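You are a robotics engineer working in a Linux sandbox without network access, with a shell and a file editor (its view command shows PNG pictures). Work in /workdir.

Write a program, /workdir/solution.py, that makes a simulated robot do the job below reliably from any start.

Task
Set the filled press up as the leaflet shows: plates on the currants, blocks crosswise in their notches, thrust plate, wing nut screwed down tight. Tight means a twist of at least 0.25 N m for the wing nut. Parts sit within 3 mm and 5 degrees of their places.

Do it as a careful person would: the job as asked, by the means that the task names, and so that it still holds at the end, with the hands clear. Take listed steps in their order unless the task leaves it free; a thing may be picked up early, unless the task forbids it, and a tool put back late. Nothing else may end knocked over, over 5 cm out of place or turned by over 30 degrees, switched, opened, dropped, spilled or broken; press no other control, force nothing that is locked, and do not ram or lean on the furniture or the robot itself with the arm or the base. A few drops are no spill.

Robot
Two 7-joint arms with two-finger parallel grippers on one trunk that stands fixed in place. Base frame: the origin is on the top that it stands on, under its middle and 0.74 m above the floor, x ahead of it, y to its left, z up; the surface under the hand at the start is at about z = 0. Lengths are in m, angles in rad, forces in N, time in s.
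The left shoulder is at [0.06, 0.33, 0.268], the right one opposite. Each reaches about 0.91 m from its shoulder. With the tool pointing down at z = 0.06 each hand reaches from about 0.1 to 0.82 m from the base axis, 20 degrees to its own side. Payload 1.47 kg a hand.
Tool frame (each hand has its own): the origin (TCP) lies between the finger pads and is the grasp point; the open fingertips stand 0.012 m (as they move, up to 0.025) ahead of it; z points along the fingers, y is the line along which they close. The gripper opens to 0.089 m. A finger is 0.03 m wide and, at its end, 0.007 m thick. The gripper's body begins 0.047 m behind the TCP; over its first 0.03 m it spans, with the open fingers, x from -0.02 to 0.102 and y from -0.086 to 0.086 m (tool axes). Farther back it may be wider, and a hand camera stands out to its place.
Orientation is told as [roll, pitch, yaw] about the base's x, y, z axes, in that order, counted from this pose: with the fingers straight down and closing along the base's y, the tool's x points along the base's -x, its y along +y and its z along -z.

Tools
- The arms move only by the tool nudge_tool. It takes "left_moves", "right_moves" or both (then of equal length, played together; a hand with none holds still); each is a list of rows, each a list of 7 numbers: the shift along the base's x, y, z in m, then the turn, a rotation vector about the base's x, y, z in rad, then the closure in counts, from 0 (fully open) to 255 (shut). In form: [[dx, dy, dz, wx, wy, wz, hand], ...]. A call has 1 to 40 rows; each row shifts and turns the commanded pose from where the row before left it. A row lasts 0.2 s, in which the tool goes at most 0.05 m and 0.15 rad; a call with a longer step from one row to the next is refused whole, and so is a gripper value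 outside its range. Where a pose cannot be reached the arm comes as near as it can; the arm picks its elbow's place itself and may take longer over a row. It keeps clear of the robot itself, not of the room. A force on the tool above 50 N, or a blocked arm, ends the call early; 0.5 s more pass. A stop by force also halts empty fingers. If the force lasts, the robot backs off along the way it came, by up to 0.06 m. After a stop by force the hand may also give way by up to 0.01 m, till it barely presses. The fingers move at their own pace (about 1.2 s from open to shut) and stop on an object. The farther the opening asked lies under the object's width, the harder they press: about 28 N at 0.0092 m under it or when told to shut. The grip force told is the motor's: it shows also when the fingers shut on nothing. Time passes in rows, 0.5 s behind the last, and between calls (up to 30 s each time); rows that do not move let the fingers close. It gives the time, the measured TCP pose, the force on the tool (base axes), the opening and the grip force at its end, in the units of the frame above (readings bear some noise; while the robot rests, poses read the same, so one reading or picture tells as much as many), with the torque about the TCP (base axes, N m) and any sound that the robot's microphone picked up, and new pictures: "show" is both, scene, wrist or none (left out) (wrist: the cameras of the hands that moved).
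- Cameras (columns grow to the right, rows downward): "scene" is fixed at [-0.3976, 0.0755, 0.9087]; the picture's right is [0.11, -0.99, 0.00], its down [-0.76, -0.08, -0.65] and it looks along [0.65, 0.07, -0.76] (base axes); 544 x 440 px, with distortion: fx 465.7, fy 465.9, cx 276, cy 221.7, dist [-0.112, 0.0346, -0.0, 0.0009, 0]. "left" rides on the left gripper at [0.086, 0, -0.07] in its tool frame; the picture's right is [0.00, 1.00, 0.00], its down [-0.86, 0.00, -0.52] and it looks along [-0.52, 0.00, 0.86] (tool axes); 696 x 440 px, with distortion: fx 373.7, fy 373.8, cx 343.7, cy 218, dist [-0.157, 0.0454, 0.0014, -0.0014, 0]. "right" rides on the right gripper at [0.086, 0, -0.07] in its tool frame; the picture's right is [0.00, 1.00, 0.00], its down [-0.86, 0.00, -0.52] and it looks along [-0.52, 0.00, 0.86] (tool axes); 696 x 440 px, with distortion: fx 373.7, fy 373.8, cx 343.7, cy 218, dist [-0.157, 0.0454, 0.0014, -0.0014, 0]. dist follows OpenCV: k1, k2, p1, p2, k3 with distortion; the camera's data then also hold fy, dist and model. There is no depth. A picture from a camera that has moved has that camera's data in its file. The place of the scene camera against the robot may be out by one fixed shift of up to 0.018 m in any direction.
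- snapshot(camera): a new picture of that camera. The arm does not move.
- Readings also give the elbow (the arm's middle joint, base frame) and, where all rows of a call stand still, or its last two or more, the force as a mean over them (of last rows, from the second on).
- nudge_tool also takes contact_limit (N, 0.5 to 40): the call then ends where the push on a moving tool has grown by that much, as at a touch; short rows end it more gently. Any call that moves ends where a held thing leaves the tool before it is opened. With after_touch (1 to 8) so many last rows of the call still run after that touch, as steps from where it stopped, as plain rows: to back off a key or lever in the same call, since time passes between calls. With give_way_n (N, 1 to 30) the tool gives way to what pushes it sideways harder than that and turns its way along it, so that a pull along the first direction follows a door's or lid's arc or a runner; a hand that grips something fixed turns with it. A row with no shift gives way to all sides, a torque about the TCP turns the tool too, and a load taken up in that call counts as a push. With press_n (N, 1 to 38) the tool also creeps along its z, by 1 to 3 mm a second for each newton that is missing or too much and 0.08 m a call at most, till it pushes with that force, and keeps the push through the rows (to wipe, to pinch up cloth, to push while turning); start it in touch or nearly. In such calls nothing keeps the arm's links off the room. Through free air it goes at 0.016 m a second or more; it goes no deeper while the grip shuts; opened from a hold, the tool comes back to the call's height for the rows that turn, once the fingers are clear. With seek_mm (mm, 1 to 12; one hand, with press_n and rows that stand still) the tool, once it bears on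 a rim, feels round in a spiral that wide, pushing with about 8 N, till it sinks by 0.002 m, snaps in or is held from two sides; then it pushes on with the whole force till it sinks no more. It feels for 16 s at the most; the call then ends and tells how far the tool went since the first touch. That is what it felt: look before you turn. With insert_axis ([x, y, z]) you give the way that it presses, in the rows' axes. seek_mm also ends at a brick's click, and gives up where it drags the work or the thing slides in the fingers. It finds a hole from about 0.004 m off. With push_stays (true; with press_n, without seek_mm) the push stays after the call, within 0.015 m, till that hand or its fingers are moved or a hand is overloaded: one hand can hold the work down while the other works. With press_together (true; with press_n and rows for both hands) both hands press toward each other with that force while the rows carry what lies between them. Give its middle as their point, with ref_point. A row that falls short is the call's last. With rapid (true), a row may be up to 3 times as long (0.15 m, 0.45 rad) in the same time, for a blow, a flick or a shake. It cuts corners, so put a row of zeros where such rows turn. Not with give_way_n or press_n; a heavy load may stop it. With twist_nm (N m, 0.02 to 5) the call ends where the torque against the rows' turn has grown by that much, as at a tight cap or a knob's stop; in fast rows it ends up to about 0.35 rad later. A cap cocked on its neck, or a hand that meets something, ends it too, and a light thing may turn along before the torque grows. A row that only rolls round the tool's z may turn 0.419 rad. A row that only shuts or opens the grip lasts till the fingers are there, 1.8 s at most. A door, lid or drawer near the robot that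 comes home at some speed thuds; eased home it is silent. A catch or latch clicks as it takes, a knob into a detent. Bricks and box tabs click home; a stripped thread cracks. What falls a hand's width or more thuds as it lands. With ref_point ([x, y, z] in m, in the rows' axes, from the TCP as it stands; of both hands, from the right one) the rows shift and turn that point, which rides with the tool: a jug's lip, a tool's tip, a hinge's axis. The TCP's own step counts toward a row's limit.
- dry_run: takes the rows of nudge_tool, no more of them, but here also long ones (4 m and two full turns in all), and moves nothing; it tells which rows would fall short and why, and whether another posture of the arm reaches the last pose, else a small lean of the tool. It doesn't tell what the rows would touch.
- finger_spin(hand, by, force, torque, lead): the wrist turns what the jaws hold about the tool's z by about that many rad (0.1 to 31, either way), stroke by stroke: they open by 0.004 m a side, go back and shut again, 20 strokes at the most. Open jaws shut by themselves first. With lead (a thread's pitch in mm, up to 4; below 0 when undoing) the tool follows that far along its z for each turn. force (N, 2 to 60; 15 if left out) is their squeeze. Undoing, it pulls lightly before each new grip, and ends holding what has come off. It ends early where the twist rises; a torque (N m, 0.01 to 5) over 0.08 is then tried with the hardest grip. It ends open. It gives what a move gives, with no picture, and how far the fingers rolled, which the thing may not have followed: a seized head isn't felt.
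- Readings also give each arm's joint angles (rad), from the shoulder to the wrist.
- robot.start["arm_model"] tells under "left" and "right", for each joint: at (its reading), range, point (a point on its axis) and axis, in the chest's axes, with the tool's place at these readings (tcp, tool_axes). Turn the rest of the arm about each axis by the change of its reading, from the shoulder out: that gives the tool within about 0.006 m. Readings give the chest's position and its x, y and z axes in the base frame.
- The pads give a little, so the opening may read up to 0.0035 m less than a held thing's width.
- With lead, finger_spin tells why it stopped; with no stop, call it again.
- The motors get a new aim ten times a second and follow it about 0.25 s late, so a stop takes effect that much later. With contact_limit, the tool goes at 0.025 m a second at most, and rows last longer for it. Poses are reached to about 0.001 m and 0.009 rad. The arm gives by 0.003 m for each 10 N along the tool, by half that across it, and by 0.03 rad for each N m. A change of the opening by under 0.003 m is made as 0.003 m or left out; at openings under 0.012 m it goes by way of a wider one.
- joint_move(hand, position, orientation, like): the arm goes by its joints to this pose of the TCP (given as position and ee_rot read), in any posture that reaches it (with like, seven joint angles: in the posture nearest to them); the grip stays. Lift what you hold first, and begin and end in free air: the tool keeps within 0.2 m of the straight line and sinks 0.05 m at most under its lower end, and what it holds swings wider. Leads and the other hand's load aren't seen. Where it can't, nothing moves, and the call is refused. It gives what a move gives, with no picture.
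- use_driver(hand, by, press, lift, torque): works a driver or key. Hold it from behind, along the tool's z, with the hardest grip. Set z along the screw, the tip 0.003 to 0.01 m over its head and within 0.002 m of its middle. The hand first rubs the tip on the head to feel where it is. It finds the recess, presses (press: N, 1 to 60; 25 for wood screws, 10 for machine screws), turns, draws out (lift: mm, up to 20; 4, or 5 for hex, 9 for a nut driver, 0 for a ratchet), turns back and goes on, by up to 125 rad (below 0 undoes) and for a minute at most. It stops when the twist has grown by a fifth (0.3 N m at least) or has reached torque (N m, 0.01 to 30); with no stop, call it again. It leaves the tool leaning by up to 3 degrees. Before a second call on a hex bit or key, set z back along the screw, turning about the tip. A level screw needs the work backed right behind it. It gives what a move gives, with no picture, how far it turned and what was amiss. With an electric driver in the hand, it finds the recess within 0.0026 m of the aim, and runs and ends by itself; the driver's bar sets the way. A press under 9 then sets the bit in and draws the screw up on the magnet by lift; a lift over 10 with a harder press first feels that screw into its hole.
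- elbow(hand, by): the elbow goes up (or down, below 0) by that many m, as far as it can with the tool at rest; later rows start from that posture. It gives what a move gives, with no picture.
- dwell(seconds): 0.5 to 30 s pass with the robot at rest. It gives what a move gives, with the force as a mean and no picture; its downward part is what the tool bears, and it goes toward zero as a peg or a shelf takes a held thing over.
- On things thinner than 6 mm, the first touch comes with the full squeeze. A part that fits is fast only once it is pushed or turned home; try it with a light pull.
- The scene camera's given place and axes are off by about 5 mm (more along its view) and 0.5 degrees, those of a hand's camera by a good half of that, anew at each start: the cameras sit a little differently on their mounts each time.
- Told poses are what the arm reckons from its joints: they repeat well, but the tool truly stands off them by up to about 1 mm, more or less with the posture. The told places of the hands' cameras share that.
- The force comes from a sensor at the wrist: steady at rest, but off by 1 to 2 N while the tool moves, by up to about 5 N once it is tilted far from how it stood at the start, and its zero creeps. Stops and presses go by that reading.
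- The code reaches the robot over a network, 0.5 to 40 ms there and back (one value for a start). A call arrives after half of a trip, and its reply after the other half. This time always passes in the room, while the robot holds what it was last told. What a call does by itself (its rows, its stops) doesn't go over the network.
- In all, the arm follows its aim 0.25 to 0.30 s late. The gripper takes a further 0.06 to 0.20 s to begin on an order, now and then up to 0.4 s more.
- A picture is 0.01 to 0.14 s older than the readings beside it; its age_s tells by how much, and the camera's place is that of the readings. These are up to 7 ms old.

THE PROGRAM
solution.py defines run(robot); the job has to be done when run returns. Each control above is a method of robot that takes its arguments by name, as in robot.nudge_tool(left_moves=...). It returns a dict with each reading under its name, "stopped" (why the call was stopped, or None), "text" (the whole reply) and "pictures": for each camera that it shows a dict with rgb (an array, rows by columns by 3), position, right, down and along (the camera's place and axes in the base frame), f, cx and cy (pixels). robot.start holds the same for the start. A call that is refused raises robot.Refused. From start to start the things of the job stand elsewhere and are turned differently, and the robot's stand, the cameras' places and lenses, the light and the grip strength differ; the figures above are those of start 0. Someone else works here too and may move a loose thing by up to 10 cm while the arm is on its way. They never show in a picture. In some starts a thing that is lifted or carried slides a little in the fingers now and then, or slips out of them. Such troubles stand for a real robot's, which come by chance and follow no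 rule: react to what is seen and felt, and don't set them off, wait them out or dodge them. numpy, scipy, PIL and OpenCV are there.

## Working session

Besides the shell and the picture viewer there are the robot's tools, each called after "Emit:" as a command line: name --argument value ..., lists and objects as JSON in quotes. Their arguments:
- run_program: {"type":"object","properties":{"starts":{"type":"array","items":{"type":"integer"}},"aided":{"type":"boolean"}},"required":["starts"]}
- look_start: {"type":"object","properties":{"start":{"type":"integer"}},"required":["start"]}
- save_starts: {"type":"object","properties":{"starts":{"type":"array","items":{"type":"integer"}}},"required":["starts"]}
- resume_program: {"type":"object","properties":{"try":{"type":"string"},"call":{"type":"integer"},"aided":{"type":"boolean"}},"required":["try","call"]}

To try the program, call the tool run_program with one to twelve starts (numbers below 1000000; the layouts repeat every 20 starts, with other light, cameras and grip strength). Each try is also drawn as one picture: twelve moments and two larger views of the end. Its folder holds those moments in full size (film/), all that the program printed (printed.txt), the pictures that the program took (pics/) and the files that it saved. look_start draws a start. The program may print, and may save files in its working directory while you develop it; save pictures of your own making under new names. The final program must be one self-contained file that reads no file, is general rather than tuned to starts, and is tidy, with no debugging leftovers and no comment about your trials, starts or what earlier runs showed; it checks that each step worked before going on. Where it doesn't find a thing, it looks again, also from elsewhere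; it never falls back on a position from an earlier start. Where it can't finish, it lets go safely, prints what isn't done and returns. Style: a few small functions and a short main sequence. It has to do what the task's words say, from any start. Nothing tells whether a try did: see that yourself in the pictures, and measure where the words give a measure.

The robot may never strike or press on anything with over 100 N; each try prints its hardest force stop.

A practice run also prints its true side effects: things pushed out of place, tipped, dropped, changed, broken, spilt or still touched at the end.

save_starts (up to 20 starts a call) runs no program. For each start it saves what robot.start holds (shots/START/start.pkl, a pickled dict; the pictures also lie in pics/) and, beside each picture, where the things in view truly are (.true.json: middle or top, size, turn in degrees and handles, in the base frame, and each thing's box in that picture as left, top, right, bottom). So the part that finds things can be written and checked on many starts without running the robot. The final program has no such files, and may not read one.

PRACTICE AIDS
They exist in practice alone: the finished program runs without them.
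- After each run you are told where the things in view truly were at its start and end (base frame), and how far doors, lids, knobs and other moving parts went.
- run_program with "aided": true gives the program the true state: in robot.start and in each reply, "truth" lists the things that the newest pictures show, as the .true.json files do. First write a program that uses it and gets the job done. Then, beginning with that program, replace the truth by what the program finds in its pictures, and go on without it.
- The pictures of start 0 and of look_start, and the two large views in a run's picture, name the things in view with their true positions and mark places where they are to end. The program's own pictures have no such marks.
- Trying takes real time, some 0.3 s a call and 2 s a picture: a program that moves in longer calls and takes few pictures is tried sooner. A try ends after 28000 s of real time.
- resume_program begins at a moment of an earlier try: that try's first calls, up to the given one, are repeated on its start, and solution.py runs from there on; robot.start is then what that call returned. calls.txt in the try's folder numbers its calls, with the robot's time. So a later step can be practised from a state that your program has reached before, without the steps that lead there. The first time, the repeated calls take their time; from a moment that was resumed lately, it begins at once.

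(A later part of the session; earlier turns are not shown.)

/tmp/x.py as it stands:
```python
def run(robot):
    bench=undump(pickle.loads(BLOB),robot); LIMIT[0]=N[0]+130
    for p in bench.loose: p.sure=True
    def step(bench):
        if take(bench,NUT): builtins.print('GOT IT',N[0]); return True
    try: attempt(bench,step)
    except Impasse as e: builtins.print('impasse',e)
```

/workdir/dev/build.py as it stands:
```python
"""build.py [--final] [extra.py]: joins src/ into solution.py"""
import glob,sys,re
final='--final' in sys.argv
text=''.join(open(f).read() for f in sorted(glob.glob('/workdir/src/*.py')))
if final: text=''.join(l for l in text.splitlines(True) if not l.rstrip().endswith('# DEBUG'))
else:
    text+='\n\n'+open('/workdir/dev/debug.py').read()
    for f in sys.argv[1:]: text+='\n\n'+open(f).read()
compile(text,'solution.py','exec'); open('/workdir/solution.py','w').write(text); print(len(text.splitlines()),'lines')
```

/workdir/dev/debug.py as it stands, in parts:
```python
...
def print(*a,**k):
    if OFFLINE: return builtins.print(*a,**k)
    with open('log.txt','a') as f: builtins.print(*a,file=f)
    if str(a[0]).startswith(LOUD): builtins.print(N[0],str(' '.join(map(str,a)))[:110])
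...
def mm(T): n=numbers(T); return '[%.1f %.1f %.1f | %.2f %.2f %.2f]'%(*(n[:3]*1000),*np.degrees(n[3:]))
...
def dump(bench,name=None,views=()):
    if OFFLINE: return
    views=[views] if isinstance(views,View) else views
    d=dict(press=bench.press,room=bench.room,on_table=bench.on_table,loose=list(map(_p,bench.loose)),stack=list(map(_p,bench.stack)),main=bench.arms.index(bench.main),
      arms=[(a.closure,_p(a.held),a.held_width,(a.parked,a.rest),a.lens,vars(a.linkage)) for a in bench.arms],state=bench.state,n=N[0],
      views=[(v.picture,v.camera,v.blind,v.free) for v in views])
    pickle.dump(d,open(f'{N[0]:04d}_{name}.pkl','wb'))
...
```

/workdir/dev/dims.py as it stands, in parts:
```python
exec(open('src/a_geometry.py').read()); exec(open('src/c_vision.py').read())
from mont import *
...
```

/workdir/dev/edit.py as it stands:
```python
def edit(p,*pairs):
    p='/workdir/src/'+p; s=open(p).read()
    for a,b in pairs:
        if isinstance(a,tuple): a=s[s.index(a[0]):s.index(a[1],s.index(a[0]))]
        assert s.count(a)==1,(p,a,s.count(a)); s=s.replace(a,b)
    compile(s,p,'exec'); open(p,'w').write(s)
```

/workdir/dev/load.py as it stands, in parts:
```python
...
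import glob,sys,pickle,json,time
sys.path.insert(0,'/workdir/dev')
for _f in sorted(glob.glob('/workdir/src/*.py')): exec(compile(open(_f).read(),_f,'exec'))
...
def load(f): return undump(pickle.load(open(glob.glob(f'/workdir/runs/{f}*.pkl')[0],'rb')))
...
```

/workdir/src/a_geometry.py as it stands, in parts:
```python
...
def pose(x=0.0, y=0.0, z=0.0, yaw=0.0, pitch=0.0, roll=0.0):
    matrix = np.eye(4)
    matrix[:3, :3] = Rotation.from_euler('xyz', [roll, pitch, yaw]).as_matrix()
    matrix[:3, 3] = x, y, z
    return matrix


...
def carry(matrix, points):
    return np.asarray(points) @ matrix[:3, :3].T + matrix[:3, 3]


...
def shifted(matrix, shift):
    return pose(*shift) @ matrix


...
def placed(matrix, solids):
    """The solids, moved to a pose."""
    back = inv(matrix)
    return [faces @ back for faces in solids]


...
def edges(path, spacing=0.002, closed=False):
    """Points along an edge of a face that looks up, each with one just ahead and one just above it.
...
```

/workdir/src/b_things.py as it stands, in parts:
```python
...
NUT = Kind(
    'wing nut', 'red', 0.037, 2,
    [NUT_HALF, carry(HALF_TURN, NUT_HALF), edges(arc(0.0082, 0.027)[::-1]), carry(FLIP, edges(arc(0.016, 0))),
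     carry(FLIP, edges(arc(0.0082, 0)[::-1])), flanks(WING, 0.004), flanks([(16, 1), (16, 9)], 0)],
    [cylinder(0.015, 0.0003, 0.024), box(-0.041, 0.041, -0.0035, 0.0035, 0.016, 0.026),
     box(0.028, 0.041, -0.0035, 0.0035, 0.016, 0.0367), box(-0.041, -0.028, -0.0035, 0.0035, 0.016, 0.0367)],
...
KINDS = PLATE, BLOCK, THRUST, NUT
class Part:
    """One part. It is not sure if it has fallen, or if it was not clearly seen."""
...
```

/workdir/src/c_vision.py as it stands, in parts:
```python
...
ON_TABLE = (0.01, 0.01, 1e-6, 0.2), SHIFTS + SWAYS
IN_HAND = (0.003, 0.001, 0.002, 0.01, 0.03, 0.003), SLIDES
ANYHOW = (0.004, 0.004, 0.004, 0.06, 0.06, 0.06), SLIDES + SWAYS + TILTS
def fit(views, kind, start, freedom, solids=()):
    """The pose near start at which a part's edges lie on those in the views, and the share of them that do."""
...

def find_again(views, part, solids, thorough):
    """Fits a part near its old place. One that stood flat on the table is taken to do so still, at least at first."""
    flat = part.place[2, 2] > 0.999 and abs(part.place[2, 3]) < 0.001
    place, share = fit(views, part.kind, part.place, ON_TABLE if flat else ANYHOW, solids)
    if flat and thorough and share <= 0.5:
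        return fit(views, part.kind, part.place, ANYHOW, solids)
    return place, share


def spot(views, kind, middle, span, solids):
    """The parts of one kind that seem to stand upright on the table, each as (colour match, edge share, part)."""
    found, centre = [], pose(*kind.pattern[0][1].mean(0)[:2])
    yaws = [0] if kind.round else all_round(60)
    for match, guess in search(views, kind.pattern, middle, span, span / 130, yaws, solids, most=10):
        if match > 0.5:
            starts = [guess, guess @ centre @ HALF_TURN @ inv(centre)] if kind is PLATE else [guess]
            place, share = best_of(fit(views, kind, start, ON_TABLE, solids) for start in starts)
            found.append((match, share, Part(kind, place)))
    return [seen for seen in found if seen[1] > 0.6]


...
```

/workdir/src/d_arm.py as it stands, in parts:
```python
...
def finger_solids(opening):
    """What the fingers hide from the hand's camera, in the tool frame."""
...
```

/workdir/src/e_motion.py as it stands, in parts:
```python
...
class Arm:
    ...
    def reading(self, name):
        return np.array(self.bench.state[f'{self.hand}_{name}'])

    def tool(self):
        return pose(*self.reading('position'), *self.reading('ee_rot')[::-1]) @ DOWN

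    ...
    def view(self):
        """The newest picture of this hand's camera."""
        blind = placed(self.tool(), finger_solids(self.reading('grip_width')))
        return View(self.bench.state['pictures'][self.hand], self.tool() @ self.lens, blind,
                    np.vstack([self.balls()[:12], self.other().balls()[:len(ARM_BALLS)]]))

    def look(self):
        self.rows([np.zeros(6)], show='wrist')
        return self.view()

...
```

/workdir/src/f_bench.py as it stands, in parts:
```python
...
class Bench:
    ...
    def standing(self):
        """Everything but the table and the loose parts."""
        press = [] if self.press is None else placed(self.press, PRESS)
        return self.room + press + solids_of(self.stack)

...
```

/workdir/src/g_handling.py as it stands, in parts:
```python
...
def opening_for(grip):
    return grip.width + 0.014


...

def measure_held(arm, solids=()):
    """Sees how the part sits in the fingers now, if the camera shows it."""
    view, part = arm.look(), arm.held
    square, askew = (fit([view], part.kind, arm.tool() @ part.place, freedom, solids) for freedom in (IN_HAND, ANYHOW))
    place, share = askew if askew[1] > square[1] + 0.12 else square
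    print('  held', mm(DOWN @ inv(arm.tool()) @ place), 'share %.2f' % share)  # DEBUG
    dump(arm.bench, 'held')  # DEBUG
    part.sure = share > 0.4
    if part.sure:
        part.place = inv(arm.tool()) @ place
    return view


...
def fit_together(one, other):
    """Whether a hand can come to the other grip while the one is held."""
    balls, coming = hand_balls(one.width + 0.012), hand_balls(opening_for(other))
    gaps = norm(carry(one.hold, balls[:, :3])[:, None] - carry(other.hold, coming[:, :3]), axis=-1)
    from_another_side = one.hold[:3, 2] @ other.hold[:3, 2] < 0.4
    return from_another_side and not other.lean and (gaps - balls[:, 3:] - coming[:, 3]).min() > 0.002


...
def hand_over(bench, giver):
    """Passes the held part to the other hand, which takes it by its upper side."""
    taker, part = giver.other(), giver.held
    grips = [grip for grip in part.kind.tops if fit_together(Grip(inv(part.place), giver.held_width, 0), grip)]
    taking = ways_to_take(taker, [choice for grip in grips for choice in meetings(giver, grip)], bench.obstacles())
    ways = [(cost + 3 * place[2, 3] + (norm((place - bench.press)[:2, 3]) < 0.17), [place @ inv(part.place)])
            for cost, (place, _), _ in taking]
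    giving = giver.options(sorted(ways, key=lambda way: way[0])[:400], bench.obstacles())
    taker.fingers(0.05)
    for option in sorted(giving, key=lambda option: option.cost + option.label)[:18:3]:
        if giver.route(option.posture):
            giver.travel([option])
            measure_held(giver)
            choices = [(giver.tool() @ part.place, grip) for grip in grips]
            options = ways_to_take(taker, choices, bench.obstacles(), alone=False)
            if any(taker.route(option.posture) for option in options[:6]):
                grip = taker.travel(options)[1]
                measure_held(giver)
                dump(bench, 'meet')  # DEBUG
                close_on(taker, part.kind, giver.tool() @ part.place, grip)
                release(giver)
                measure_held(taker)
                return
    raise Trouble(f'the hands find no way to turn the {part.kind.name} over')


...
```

View /tmp/v.png

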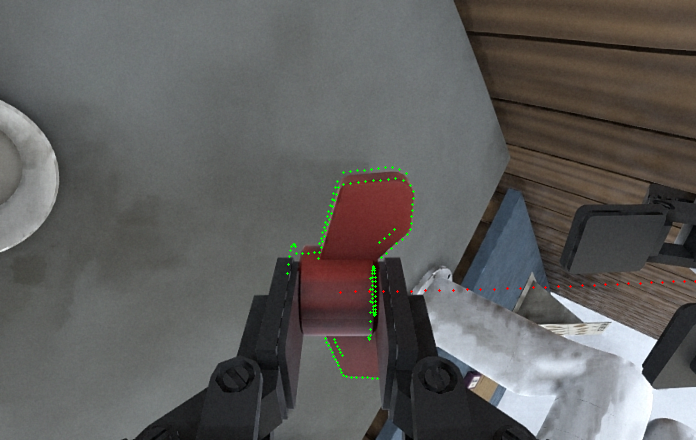

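```bash
cd /workdir; cat > /tmp/e.py <<'E'
import sys; sys.path.insert(0,'/workdir/dev')
from edit import edit
edit('c_vision.py',
(("def find_again(","def spot("),'''def grounded(view, kind, place):
    """One picture tells distance poorly, so a part that nearly touches the table goes along the ray till it does."""
    points = carry(place, kind.edges[:, 0])
    ray, gap = points.mean(0) - view.camera[:3, 3], points[:, 2].min()
    return shifted(place, -gap * ray / ray[2]) if abs(gap) < 0.008 else place


def find_again(views, part, solids, thorough):
    """Fits a part near its old place. One that stood flat on the table is taken to do so still, at least at first."""
    flat = part.place[2, 2] > 0.999 and abs(part.place[2, 3]) < 0.001
    place, share = fit(views, part.kind, part.place, ON_TABLE if flat else ANYHOW, solids)
    if flat and thorough and share <= 0.5:
        place, share = fit(views, part.kind, part.place, ANYHOW, solids)
    return grounded(views[0], part.kind, place) if len(views) == 1 else place, share


'''))
edit('e_motion.py',
('''        blind = placed(self.tool(), finger_solids(self.reading('grip_width')))
''','''        blind = [faces for arm in self.bench.arms
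                 for faces in placed(arm.tool(), finger_solids(arm.reading('grip_width')))]
'''))
edit('g_handling.py',
("    return grip.width + 0.014","    return max(grip.width + 0.014, 0.03)"),
(("def measure_held(","    place, share = askew if"),'''def measure_held(arm, solids=(), more_views=()):
    """Sees how the part sits in the fingers now, if the camera shows it."""
    view, part = arm.look(), arm.held
    square, askew = (fit([view, *more_views], part.kind, arm.tool() @ part.place, freedom, solids)
                     for freedom in (IN_HAND, ANYHOW))
'''),
('''                measure_held(giver)
                dump(bench, 'meet')  # DEBUG
''','''                measure_held(giver, more_views=[taker.look()])
                dump(bench, 'meet')  # DEBUG
'''))
E
python3 /tmp/e.py; cat > /tmp/g.py <<'E'
exec(open('/workdir/dev/load.py').read())
b=load('031_start186/0294_h'); v=b.main.view(); nut=[p for p in b.loose if p.kind is NUT][0]
old=Part(NUT,pose(0.6253,0.4254,0.0174,*np.radians([47.91,15.29,93.8])))
pl,sh=find_again([v],old,b.standing(),True); print(mm(old.place),mm(pl),sh)
for k in KINDS: print(k.name,len(k.grips),sum(any(fit_together(g,t) for t in k.tops) for g in k.grips))
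E
python3 /tmp/g.py; python3 dev/resume.py 031_start186/0326_t /tmp/x.py
```

```text
[625.3 425.4 17.4 | 47.91 15.29 93.80] [625.0 425.3 16.6 | 48.20 11.94 91.77] 0.9078947368421053
pressing plate 84 48
press block 224 166
thrust plate 48 12
wing nut 112 54
1679 lines
call 326
```

Emit:
resume_program --try "031_start186" --call 326

```text
start 186: the program ran to its end; ended at 818 s after 50 calls; force stops 0; side effects: sk nut is still touched; picture: runs/032_start186/film.png
truly, at the start (base frame, m): pressing plate middle [0.389, 0.39, 0.016], turned -146.0 degrees; pressing plate middle [0.751, 0.486, 0.016], turned 32.0 degrees; press block middle [0.279, -0.178, 0.012], turned -46.0 degrees; press block middle [0.234, 0.176, 0.012], turned 93.0 degrees; press block middle [0.4, -0.075, 0.012], turned -74.0 degrees; press block middle [0.259, 0.062, 0.012], turned 19.0 degrees; press block middle [0.352, -0.162, 0.012], turned -32.0 degrees; press block middle [0.109, -0.096, 0.012], turned -146.0 degrees; thrust plate middle [0.636, 0.586, 0.009], turned -164.0 degrees; wing nut middle [0.561, 0.306, 0.018], turned -150.0 degrees; juice dish middle [0.417, 0.078, 0.013], turned -135.0 degrees
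truly, at the end (base frame, m): pressing plate middle [0.393, 0.244, 0.14], turned 45.0 degrees; pressing plate middle [0.442, 0.195, 0.14], turned -135.0 degrees; press block middle [0.44, 0.197, 0.172], turned 45.0 degrees; press block middle [0.44, 0.242, 0.186], turned -46.0 degrees; press block middle [0.44, 0.242, 0.158], turned -45.0 degrees; press block middle [0.395, 0.197, 0.158], turned 135.0 degrees; press block middle [0.395, 0.243, 0.172], turned 45.0 degrees; press block middle [0.394, 0.197, 0.186], turned -46.0 degrees; thrust plate middle [0.417, 0.22, 0.207], turned 150.0 degrees; wing nut middle [0.352, -0.049, 0.053], turned 119.0 degrees; juice dish middle [0.417, 0.078, 0.013], turned -135.0 degrees
347 Trying again: the left hand found no place for the wing nut.
GOT IT 376
```

```bash
cd /workdir && python3 dev/build.py && wc -l solution.py && grep -v "# DEBUG" src/*.py | awk -F: '{ s=$0; sub(/^[^:]*:/,"",s); if (length(s)>120) print }' ; cat /tmp/all.sh; ls
```

```text
1667 lines
1667 solution.py
export OMP_NUM_THREADS=1; (timeout 560 python3 -u $1 0 1 2 3 4 5 6 7 8 9 > /tmp/o1.txt 2>&1 &  timeout 560 python3 -u $1 10 11 12 13 14 15 16 17 18 19 > /tmp/o2.txt 2>&1; wait); cat /tmp/o1.txt /tmp/o2.txt | sed 's/ \[[0-9]*\]$//' | awk '/^==/{delete s} !s[$0]++' | cut -c1-200
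dev
pics
runs
shots
solution.py
src
start0
```

```bash
cd /workdir && cat src/h_task.py src/g_handling.py
```

```text
# ---------------------------------------------------------------- the job

STROKE = np.pi      # how far one stroke turns the nut
PLAY = 0.6          # how far the open fingers turn before they meet its wings
TWIST = 0.5         # N m, twice what counts as tight
OVER_WINGS = 0, 0, 0.05


def attempt(bench, step, *arguments):
    """Repeats a step until it reports success, putting right what went wrong in between."""
    for _ in range(24):
        try:
            for arm in bench.arms:
                if arm.held:
                    put_aside(bench, arm)
            for part in [part for part in bench.loose if not part.sure]:
                examine(bench, part)
            if step(bench, *arguments):
                return
        except (Trouble, bench.robot.Refused) as trouble:
            print(f'Trying again: {trouble}.')
            dump(bench, 'trouble')  # DEBUG
    raise Impasse('the step keeps failing')


def take(bench, kind):
    """Gets a part of this kind into the main hand; tells whether it has, or has only had to prepare for it."""
    if not any(part.kind is kind for part in bench.loose):
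        look_around(bench, kind)
    parts = list(filter(bench.on_press, bench.loose)) or [part for part in bench.loose if part.kind is kind]
    choices = [(option.cost, part) for part in parts if part.kind is kind
               for option in ways_to(bench, bench.main, part, kind.holds)[:1]]
    print('TAKE', kind.name, N, len(parts), len(choices))  # DEBUG
    if choices:
        grasp(bench, bench.main, min(choices, key=lambda choice: choice[0])[1], kind.holds)
    else:
        bring_near(bench, parts)
    return bool(choices)


def lower_onto(bench, slots, turns=(0,)):
    """Brings the held part over one of the slots and lowers it till it touches; the tool keeps room for the turns."""
    arm, part = bench.main, bench.main.held
    above = 0.018 if part.kind.colour == 'wood' else SPINDLE_TOP + 0.008 - slots[0][2, 3]
    aside = 0.012 * (part.kind is PLATE)        # clear of the spindle until the plate's cut-out is lined up with it
    ways = [(slot, [slot @ pose(0, 2 * aside, above + 0.018) @ inv(part.place)]
             + [slot @ pose(yaw=turn) @ inv(part.place) for turn in turns]) for slot in slots]
    slot = arm.travel(arm.options(ways, bench.room))
    measure_held(arm, bench.spindle())
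    arm.glide(slot @ pose(0, aside, above) @ inv(part.place), 0.01)
    view = measure_held(arm, bench.spindle())
    if not part.sure:
        raise Trouble(f'the {part.kind.name} cannot be made out in the fingers')
    seen = drift(bench, view, placed(arm.tool(), part.solids())) @ slot
    for _ in range(2):
        arm.glide(seen @ pose(z=above) @ inv(part.place), 0.004, contact_limit=4)
    touched = arm.move([0, 0, -above - 0.008], 0.001, contact_limit=3)
    print('  down', touched, mm(inv(seen) @ arm.tool() @ part.place), arm.reading('wrist_force'), arm.reading('torque'), N)  # DEBUG
    return slot


def fill(bench, kind, slots):
    """Puts one more part into a slot; tells whether all slots were already filled."""
    for part in [part for part in bench.loose if part.kind is kind and any(map(part.sits_in, slots))]:
        bench.loose.remove(part)
        bench.stack.append(part)
    empty = [slot for slot in slots if not any(part.sits_in(slot) for part in bench.stack if part.kind is kind)]
    bench.open_slots = {kind: empty}
    if empty and take(bench, kind):
        let_go(bench, bench.main, lower_onto(bench, [slot @ turn for slot in empty for turn in kind.turns]))
    return not empty


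def turn_nut(bench, angle, step, **how):
    """Turns the hand clockwise about the spindle; tells whether it was stopped."""
    arm, count = bench.main, int(abs(angle) / step) + 1
    return arm.rows([[0, 0, 0, 0, 0, -angle / count]] * count, **how)


def start_nut(bench, slot):
    """Sets the held nut on the spindle, turns it in, and tries with a light pull that the thread has taken it."""
    arm = bench.main
    lower_onto(bench, [slot @ pose(yaw=yaw) for yaw in all_round(24)], np.linspace(0, -STROKE - PLAY, 4))
    axis = ((arm.tool() @ arm.held.place) - arm.tool())[:3, 3] * [1, 1, 0]
    jammed = turn_nut(bench, STROKE, 0.135, press_n=4, ref_point=axis.tolist(), twist_nm=0.15)
    print('  turned in', jammed, mm(inv(bench.press) @ arm.tool() @ arm.held.place), arm.reading('torque'), N)  # DEBUG
    if jammed:
        turn_nut(bench, -STROKE, 0.135, ref_point=axis.tolist())
    before = arm.tool()
    caught = arm.move([0, 0, 0.006], 0.0005, contact_limit=7) or arm.tool()[2, 3] < before[2, 3] + 0.002
    print('  caught', caught, mm(inv(bench.press) @ arm.tool() @ arm.held.place), arm.reading('wrist_force'), N)  # DEBUG
    if not caught and not arm.move([0, 0, 0.03], 0.002, contact_limit=5):
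        raise Trouble('the thread did not take the wing nut')
    arm.glide(before, 0.002)
    let_go(bench, arm)


def see_nut(bench, nut):
    """Finds the nut on the spindle, however far it has been turned."""
    views, spindle = [bench.main.look()], bench.spindle()
    starts = [bench.press @ pose(z=SPINDLE_TOP - down, yaw=yaw) for yaw in all_round(20, 2) for down in (0.006, 0.016)]
    start, _ = best_of(refine(views, NUT, start, ANYHOW[0], spindle, (9, 5, 3, 2)) for start in starts)
    nut.place, share = fit(views, NUT, start, ANYHOW, spindle)
    print('  nut', mm(inv(bench.press) @ nut.place), '%.2f' % share, N)  # DEBUG
    dump(bench, 'nut')  # DEBUG
    nut.sure = share > 0.5 and nut.sits_in(starts[0])
    if not nut.sure:
        raise Trouble('the wing nut is not to be seen on the spindle')
    return numbers(nut.place)


def run_down(bench, tool):
    """Drives the nut's wings round with the open fingers, stroke by stroke from this pose, until it bears."""
    arm = bench.main
    for _ in range(20):
        arm.glide(shifted(tool, OVER_WINGS))
        if arm.glide(tool, 0.005, contact_limit=5):
            arm.back_off(0.08)
            raise Trouble('the fingers came down on the wing nut')
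        if turn_nut(bench, STROKE + PLAY, 0.145, twist_nm=0.25):
            return
        turn_nut(bench, -PLAY, 0.31)
        arm.move(OVER_WINGS)
        turn_nut(bench, -STROKE, 0.4)


def tighten(arm):
    """Turns on in small steps; tells whether the twist has been reached."""
    for _ in range(40):
        arm.rows([[0, 0, 0, 0, 0, -0.015]] * 2 + [np.zeros(6)] * 2)
        print('  twist', arm.reading('torque'), N)  # DEBUG
        if arm.reading('torque')[2] > TWIST:
            return True
    return False


def screw_down(bench, nut, seat):
    """Screws the started nut down; tells whether it is tight and at the height of its seat."""
    arm, yaw = bench.main, see_nut(bench, nut)[3] - 0.36
    tools = [pose(*bench.press[:2, 3], seat + 0.029, yaw + half) @ DOWN for half in (0, np.pi)]
    ways = [(tool, [shifted(tool, OVER_WINGS)] + [tool @ pose(yaw=turn) for turn in np.linspace(0, STROKE + PLAY, 4)])
            for tool in tools]
    arm.fingers(0.056)
    run_down(bench, arm.travel(arm.options(ways, bench.room)))
    tight = tighten(arm)
    turn_nut(bench, -0.4, 0.1)
    arm.back_off(0.08)
    return abs(see_nut(bench, nut)[2] - seat) < 0.003 and tight


def fasten(bench, seat):
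    """Starts the nut on the spindle or, once it is there, screws it down; tells whether it is tight."""
    slot = bench.press @ pose(z=SPINDLE_TOP - 0.004)
    bench.open_slots = {NUT: [slot @ pose(z=-0.006, yaw=yaw) for yaw in all_round(8, 2)]}
    for part in bench.loose:
        if part.kind is NUT and part.sits_in(slot):
            return screw_down(bench, part, seat)
    if take(bench, NUT):
        start_nut(bench, slot)
    return False


def build(bench):
    """Does the steps of the job in their order, and yields after each."""
    def pair(level, yaw):
        return [bench.press @ pose(z=level, yaw=yaw + half) @ pose(y=NOTCH) for half in (0, np.pi)]

    yield attempt(bench, fill, PLATE, pair(CURRANTS, 0))
    level = np.mean([part.place[2, 3] for part in bench.stack]) + PLATE.height
    for layer in (1, 2, 3):
        yield attempt(bench, fill, BLOCK, pair(level - LAP, layer * np.pi / 2))
        level += BLOCK.height - LAP
    yield attempt(bench, fill, THRUST, [bench.press @ pose(z=level)])
    yield attempt(bench, fasten, level + THRUST.height)


def withdraw(bench):
    """Sets down what the hands still hold, and takes them away from the work."""
    for arm in bench.arms:
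        with contextlib.suppress(Trouble, Impasse, bench.robot.Refused):
            if arm.held:
                put_aside(bench, arm)
            arm.park()


def run(robot):
    bench = Bench(robot)
    to_do = ['plates', 'first blocks', 'second blocks', 'third blocks', 'thrust plate', 'wing nut']
    try:
        attempt(bench, survey)
        for _ in build(bench):
            to_do.pop(0)
        print('The press is set up and the wing nut is tight.')
    except Impasse as impasse:
        print(f'Not done: {", ".join(to_do)}; {impasse}.')
    finally:
        withdraw(bench)


# ---------------------------------------------------------------- moving parts

Shove = collections.namedtuple('Shove', 'gain start shift dragging')


def opening_for(grip):
    return max(grip.width + 0.014, 0.03)


def approach(place, grip):
    """The tool's way to a grip: where it sees the whole part from, where it slows down, and the grip itself."""
    tool = place @ grip.hold @ pose(z=0.018, roll=grip.lean) @ pose(z=-0.018)
    return [tool @ pose(inv(grip.hold)[0, 3], 0, -0.09), tool @ pose(z=-0.035), tool]


def ways_to_take(arm, choices, solids, alone=True):
    """The arm's options among pairs of a part's place and a grip; those with the fingers down come first."""
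    options = []
    for opening in {opening_for(grip) for _, grip in choices}:
        ways = [(choice, approach(*choice)) for choice in choices if opening_for(choice[1]) == opening]
        for cost, (place, grip), posture in arm.options(ways, solids, opening, alone):
            slant = (place @ grip.hold)[2, 2] + 1 + 3 * abs(grip.lean)
            options.append(Option(cost + slant, (place, grip), posture))
    return sorted(options, key=lambda option: option.cost)


def ways_to(bench, arm, part, grips):
    """The arm's options to take a loose part from above, but not where it has failed twice."""
    choices = [(part.place, grip) for grip in grips
               if (part.place @ grip.hold)[2, 2] < -0.3 and bench.failures(part.place @ grip.hold) < 2]
    return ways_to_take(arm, choices, bench.obstacles(part))


def release(arm):
    arm.held = None
    arm.fingers(min(arm.held_width + 0.012, 0.089))
    arm.back_off(0.03, 0.01)
    arm.back_off(0.07)


def close_on(arm, kind, place, grip):
    """Goes the rest of an approach and shuts the fingers; backs off if the part is not between them."""
    _, low, tool = approach(place, grip)
    arm.held_width = grip.width
    arm.fingers(opening_for(grip))
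    blocked = arm.glide(low) or arm.glide(tool, 0.005, contact_limit=5)
    if not blocked:
        arm.fingers(0)
    print('  closed', blocked, arm.reading('grip_width'), grip.width)  # DEBUG
    if blocked or abs(arm.reading('grip_width') - grip.width) > max(0.005, 0.16 * grip.width):
        release(arm)
        raise Trouble(f'the {kind.name} was not between the fingers')
    arm.held = Part(kind, max((inv(grip.hold) @ turn for turn in kind.turns), key=lambda held: held[1, 1]))
    arm.held_width = arm.reading('grip_width')


def measure_held(arm, solids=(), more_views=()):
    """Sees how the part sits in the fingers now, if the camera shows it."""
    view, part = arm.look(), arm.held
    square, askew = (fit([view, *more_views], part.kind, arm.tool() @ part.place, freedom, solids)
                     for freedom in (IN_HAND, ANYHOW))
    place, share = askew if askew[1] > square[1] + 0.12 else square
    print('  held', mm(DOWN @ inv(arm.tool()) @ place), 'share %.2f' % share)  # DEBUG
    dump(arm.bench, 'held')  # DEBUG
    part.sure = share > 0.4
    if part.sure:
        part.place = inv(arm.tool()) @ place
    return view


def drift(bench, view, solids):
    """How the press seems displaced in a close picture: the error of the arm's reckoning in this posture."""
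    spread = [0.001, 0.001, 0.001, 0.003] + [1e-6] * 6
    share, press, _ = fit_staves([view], bench.press, spread, solids_of(bench.stack) + solids)
    print('  drift %.2f' % share, mm(inv(bench.press) @ press))  # DEBUG
    return press @ inv(bench.press) if share > 0.5 and norm((press - bench.press)[:3, 3]) < 0.003 else pose()


def let_go(bench, arm, *slots):
    """Lets go of the held part, and sees where it has come to rest: where it was held, or in the slot below."""
    part = arm.held
    part.place, part.sure = arm.tool() @ part.place, False
    bench.loose.append(part)
    release(arm)
    view = arm.look()
    place, share = best_of(fit([view], part.kind, start, ANYHOW, bench.spindle()) for start in (part.place, *slots))
    part.place, part.sure = inv(drift(bench, view, placed(place, part.kind.solids))) @ place, share > 0.65
    print('  lies', mm(inv(bench.press) @ part.place), 'share %.2f' % share, mm(part.place))  # DEBUG
    dump(bench, 'placed')  # DEBUG


def look_again(bench, arm, part):
    """The part as the hand above it sees it now; raises Trouble if it is not where it was thought to be."""
    expected, count = Part(part.kind, part.place, sure=False), len(bench.loose)
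    bench.notice([arm.look()], part)
    dump(bench, 'hover')  # DEBUG
    for seen, turn in itertools.product(bench.loose, part.kind.turns):
        off = step_between(expected.place, seen.place @ turn) / [0.03, 0.03, 0.03, 0.3, 0.3, 0.3]
        if seen.kind is part.kind and norm(off) < 1:
            seen.place = seen.place @ turn
            print('  seen', mm(seen.place), 'was off by', mm(inv(expected.place) @ seen.place))  # DEBUG
            return seen
    if len(bench.loose) < count:
        bench.loose.append(expected)
    raise Trouble(f'the {part.kind.name} is no longer where it was')


def grasp(bench, arm, part, grips):
    """Takes a loose part with one of the grips, and lifts it."""
    arm.other().park()
    arm.fingers(0.05)
    grip = arm.travel(ways_to(bench, arm, part, grips))[1]
    bench.tried.append(part.place @ grip.hold)
    part = look_again(bench, arm, part)
    grips = [grip._replace(hold=grip.hold @ pose(z=-back)) for back in (0, 0.002, 0.004)]
    grips = [grip for grip in grips if ways_to_take(arm, [(part.place, grip)], bench.obstacles(part))]
    if not grips:
        raise Trouble(f'the {part.kind.name} needs another grip')
    part.sure = False
    close_on(arm, part.kind, part.place, grips[0])
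    bench.tried.pop()
    bench.loose.remove(part)
    if not bench.on_press(part):
        arm.back_off(0.035, 0.01)
    elif arm.move([0, 0, SPINDLE_TOP + 0.02 - part.points()[:, 2].min()], 0.005, contact_limit=10):
        let_go(bench, arm)
        raise Trouble(f'the {part.kind.name} is caught on the press')
    measure_held(arm)


def room_at(bench, spots, but=None):
    """How much bare table there is round each spot; the table reaches a little beyond where things have stood."""
    fence = ConvexHull(bench.on_table).equations
    rooms = [distance(spots, bench.obstacles(but)[1:]), 0.07 - (spots[:, :2] @ fence[:, :2].T + fence[:, 2]).max(1)]
    return np.min(rooms + [norm((spots - arm.linkage.shoulder)[:, :2], axis=1) - 0.12 for arm in bench.arms], axis=0)


def free_places(bench, kind):
    """Places on the bare table, with the main hand's cost of taking a part there."""
    spots = carry(bench.press, np.vstack([arc(radius, 0.02, count=25)[1:] for radius in (0.21, 0.27, 0.33, 0.39)]))
    rooms = {(x, y): room for (x, y, _), room in zip(spots, room_at(bench, spots)) if room > 0.055}
    choices = [(pose(x, y, 0, yaw), kind.holds[0]) for x, y in rooms for yaw in all_round(6)]
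    return {id(place): (place, cost + 40 * max(0.085 - rooms[tuple(place[:2, 3])], 0))
            for cost, (place, _), _ in reversed(ways_to_take(bench.main, choices, bench.obstacles()))}.values()


def put_aside(bench, arm):
    """Sets the held part down on the table within the main hand's reach, upright if the grip allows it."""
    arm.other().park()
    part, places = arm.held, free_places(bench, arm.held.kind)
    for rest in part.kind.rests:
        tools = [(place @ turn @ rest @ inv(part.place), cost)
                 for place, cost in places for turn in part.kind.turns[:2]]
        ways = [((tool, cost), [shifted(tool, [0, 0, 0.06]), shifted(tool, [0, 0, 0.004]), tool @ pose(z=-0.1)])
                for tool, cost in tools]
        options = sorted(arm.options(ways, bench.obstacles()), key=lambda option: option.cost + 2 * option.label[1])
        if options:
            break
    else:
        hand_over(bench, arm)
        raise Trouble(f'the {arm.hand} hand found no place for the {part.kind.name}')
    arm.glide(shifted(arm.travel(options)[0], [0, 0, 0.06]))
    measure_held(arm)
    arm.move([0, 0, -0.08], 0.002, contact_limit=3)
    let_go(bench, arm)


def fit_together(one, other):
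    """Whether a hand can come to the other grip while the one is held."""
    balls, coming = hand_balls(one.width + 0.012), hand_balls(opening_for(other))
    gaps = norm(carry(one.hold, balls[:, :3])[:, None] - carry(other.hold, coming[:, :3]), axis=-1)
    from_another_side = one.hold[:3, 2] @ other.hold[:3, 2] < 0.4
    return from_another_side and not other.lean and (gaps - balls[:, 3:] - coming[:, 3]).min() > 0.002


def meetings(giver, grip):
    """Places in the air for the held part at which each hand comes from its own side."""
    ends = np.array([arm.linkage.shoulder for arm in (giver, giver.other())])
    across = unit(ends[1] - ends[0])
    facing = Rotation.align_vectors([across], [unit(giver.held.place[2, :3] - grip.hold[:3, 2])])[0]
    for x, y, z, roll in itertools.product((0.2, 0.32), (-0.2, -0.1, 0, 0.1, 0.2), (-0.13, -0.05, 0.08), all_round(8)):
        place = pose(*ends.mean(0) + [x, y, z])
        place[:3, :3] = (Rotation.from_rotvec(roll * across) * facing).as_matrix()
        yield place, grip


def hand_over(bench, giver):
    """Passes the held part to the other hand, which takes it by its upper side."""
    taker, part = giver.other(), giver.held
    grips = [grip for grip in part.kind.tops if fit_together(Grip(inv(part.place), giver.held_width, 0), grip)]
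    taking = ways_to_take(taker, [choice for grip in grips for choice in meetings(giver, grip)], bench.obstacles())
    ways = [(cost + 3 * place[2, 3] + (norm((place - bench.press)[:2, 3]) < 0.17), [place @ inv(part.place)])
            for cost, (place, _), _ in taking]
    giving = giver.options(sorted(ways, key=lambda way: way[0])[:400], bench.obstacles())
    taker.fingers(0.05)
    for option in sorted(giving, key=lambda option: option.cost + option.label)[:18:3]:
        if giver.route(option.posture):
            giver.travel([option])
            measure_held(giver)
            choices = [(giver.tool() @ part.place, grip) for grip in grips]
            options = ways_to_take(taker, choices, bench.obstacles(), alone=False)
            if any(taker.route(option.posture) for option in options[:6]):
                grip = taker.travel(options)[1]
                measure_held(giver, more_views=[taker.look()])
                dump(bench, 'meet')  # DEBUG
                close_on(taker, part.kind, giver.tool() @ part.place, grip)
                release(giver)
                measure_held(taker)
                return
    raise Trouble(f'the hands find no way to turn the {part.kind.name} over')


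def fingertips_at(behind, top):
    """Poses of the shut hand, upright and leaning: on the table behind a part, and bearing on its top."""
    leans = [(0, 0), *itertools.product(all_round(4), (0.5, 1))]
    for (turn, pitch), spin in itertools.product(leans, all_round(4)):
        tool = behind @ pose(yaw=turn, pitch=pitch) @ pose(z=fingertip(0), yaw=spin) @ DOWN
        lowest = [*-np.sign(tool[2, :2].round(2)) * [0.014, 0.006], fingertip(0) - 0.005]
        yield tool, False
        yield shifted(tool, top - carry(tool, lowest)), True


def shoves(bench, part):
    """Ways not yet tried to push or drag a part along the table, each labelled with its Shove."""
    points = part.points()
    column = np.linspace([0, 0, 0.15], 0, 76) + points.mean(0) * [1, 1, 0]
    top = column[distance(column, part.solids()).clip(0).argmin()]
    for yaw, length in itertools.product(numbers(part.place)[3] + all_round(16), (0.04, 0.1)):
        frame = pose(*top[:2], 0.008, yaw)
        behind, shift = frame @ pose(carry(inv(frame), points)[:, 0].min() - 0.02), length * frame[:3, 0]
        rooms = [room_at(bench, points + share * shift, part).min() for share in (0, 0.2, 0.5, 0.9)]
        for start, dragging in fingertips_at(behind, top):
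            if min(rooms) >= min(rooms[0] - 0.001, 0.002) and not bench.failures(start):
                label = Shove(rooms[-1] - 0.03 * dragging, start, shift, dragging)
                yield label, [start @ pose(z=-0.08), start, shifted(start, shift)]


def shove(bench, part):
    """Moves a part that no grip can get at into the open."""
    def price(option):
        return option.cost - 40 * option.label.gain

    ways = [] if bench.on_press(part) else list(shoves(bench, part))
    choices = {arm: sorted(arm.options(ways, bench.obstacles(part), 0.001, True), key=price) for arm in bench.arms}
    part.sure = False
    if not any(choices.values()):
        raise Trouble(f'neither hand can get at the {part.kind.name}')
    arm = min(filter(choices.get, choices), key=lambda arm: price(choices[arm][0]))
    arm.other().park()
    arm.fingers(0)
    _, start, shift, dragging = arm.travel(choices[arm])
    print('SHOVE', arm.hand, dragging, mm(part.place), mm(start @ DOWN), shift)  # DEBUG
    bench.tried.append(start)
    if not arm.glide(start, 0.005, contact_limit=4):
        arm.move(shift, 0.005, contact_limit=8)
        arm.move(-0.1 * shift)
    elif dragging:
        arm.move(shift, 0.005, press_n=6, insert_axis=[0, 0, -1])
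    arm.back_off(0.08)


def bring_near(bench, parts):
    """Sets one of the parts upright within the main hand's reach; one that lies tipped over goes by both hands."""
    for tipped in (False, True):
        choices = []
        for arm, part in itertools.product(bench.arms, parts):
            grips = part.kind.tops
            if tipped:
                grips = [grip for grip in part.kind.grips if any(fit_together(grip, top) for top in part.kind.tops)]
            choices += [(option.cost, arm, part, grips) for option in ways_to(bench, arm, part, grips)[:1]]
        if choices:
            _, arm, part, grips = min(choices, key=lambda choice: choice[0])
            print('BRING', arm.hand, part.kind.name, 'tipped' * tipped, mm(part.place), N)  # DEBUG
            grasp(bench, arm, part, grips)
            if tipped:
                hand_over(bench, arm)
            return put_aside(bench, arm.other() if tipped else arm)
    return shove(bench, parts[0])
```

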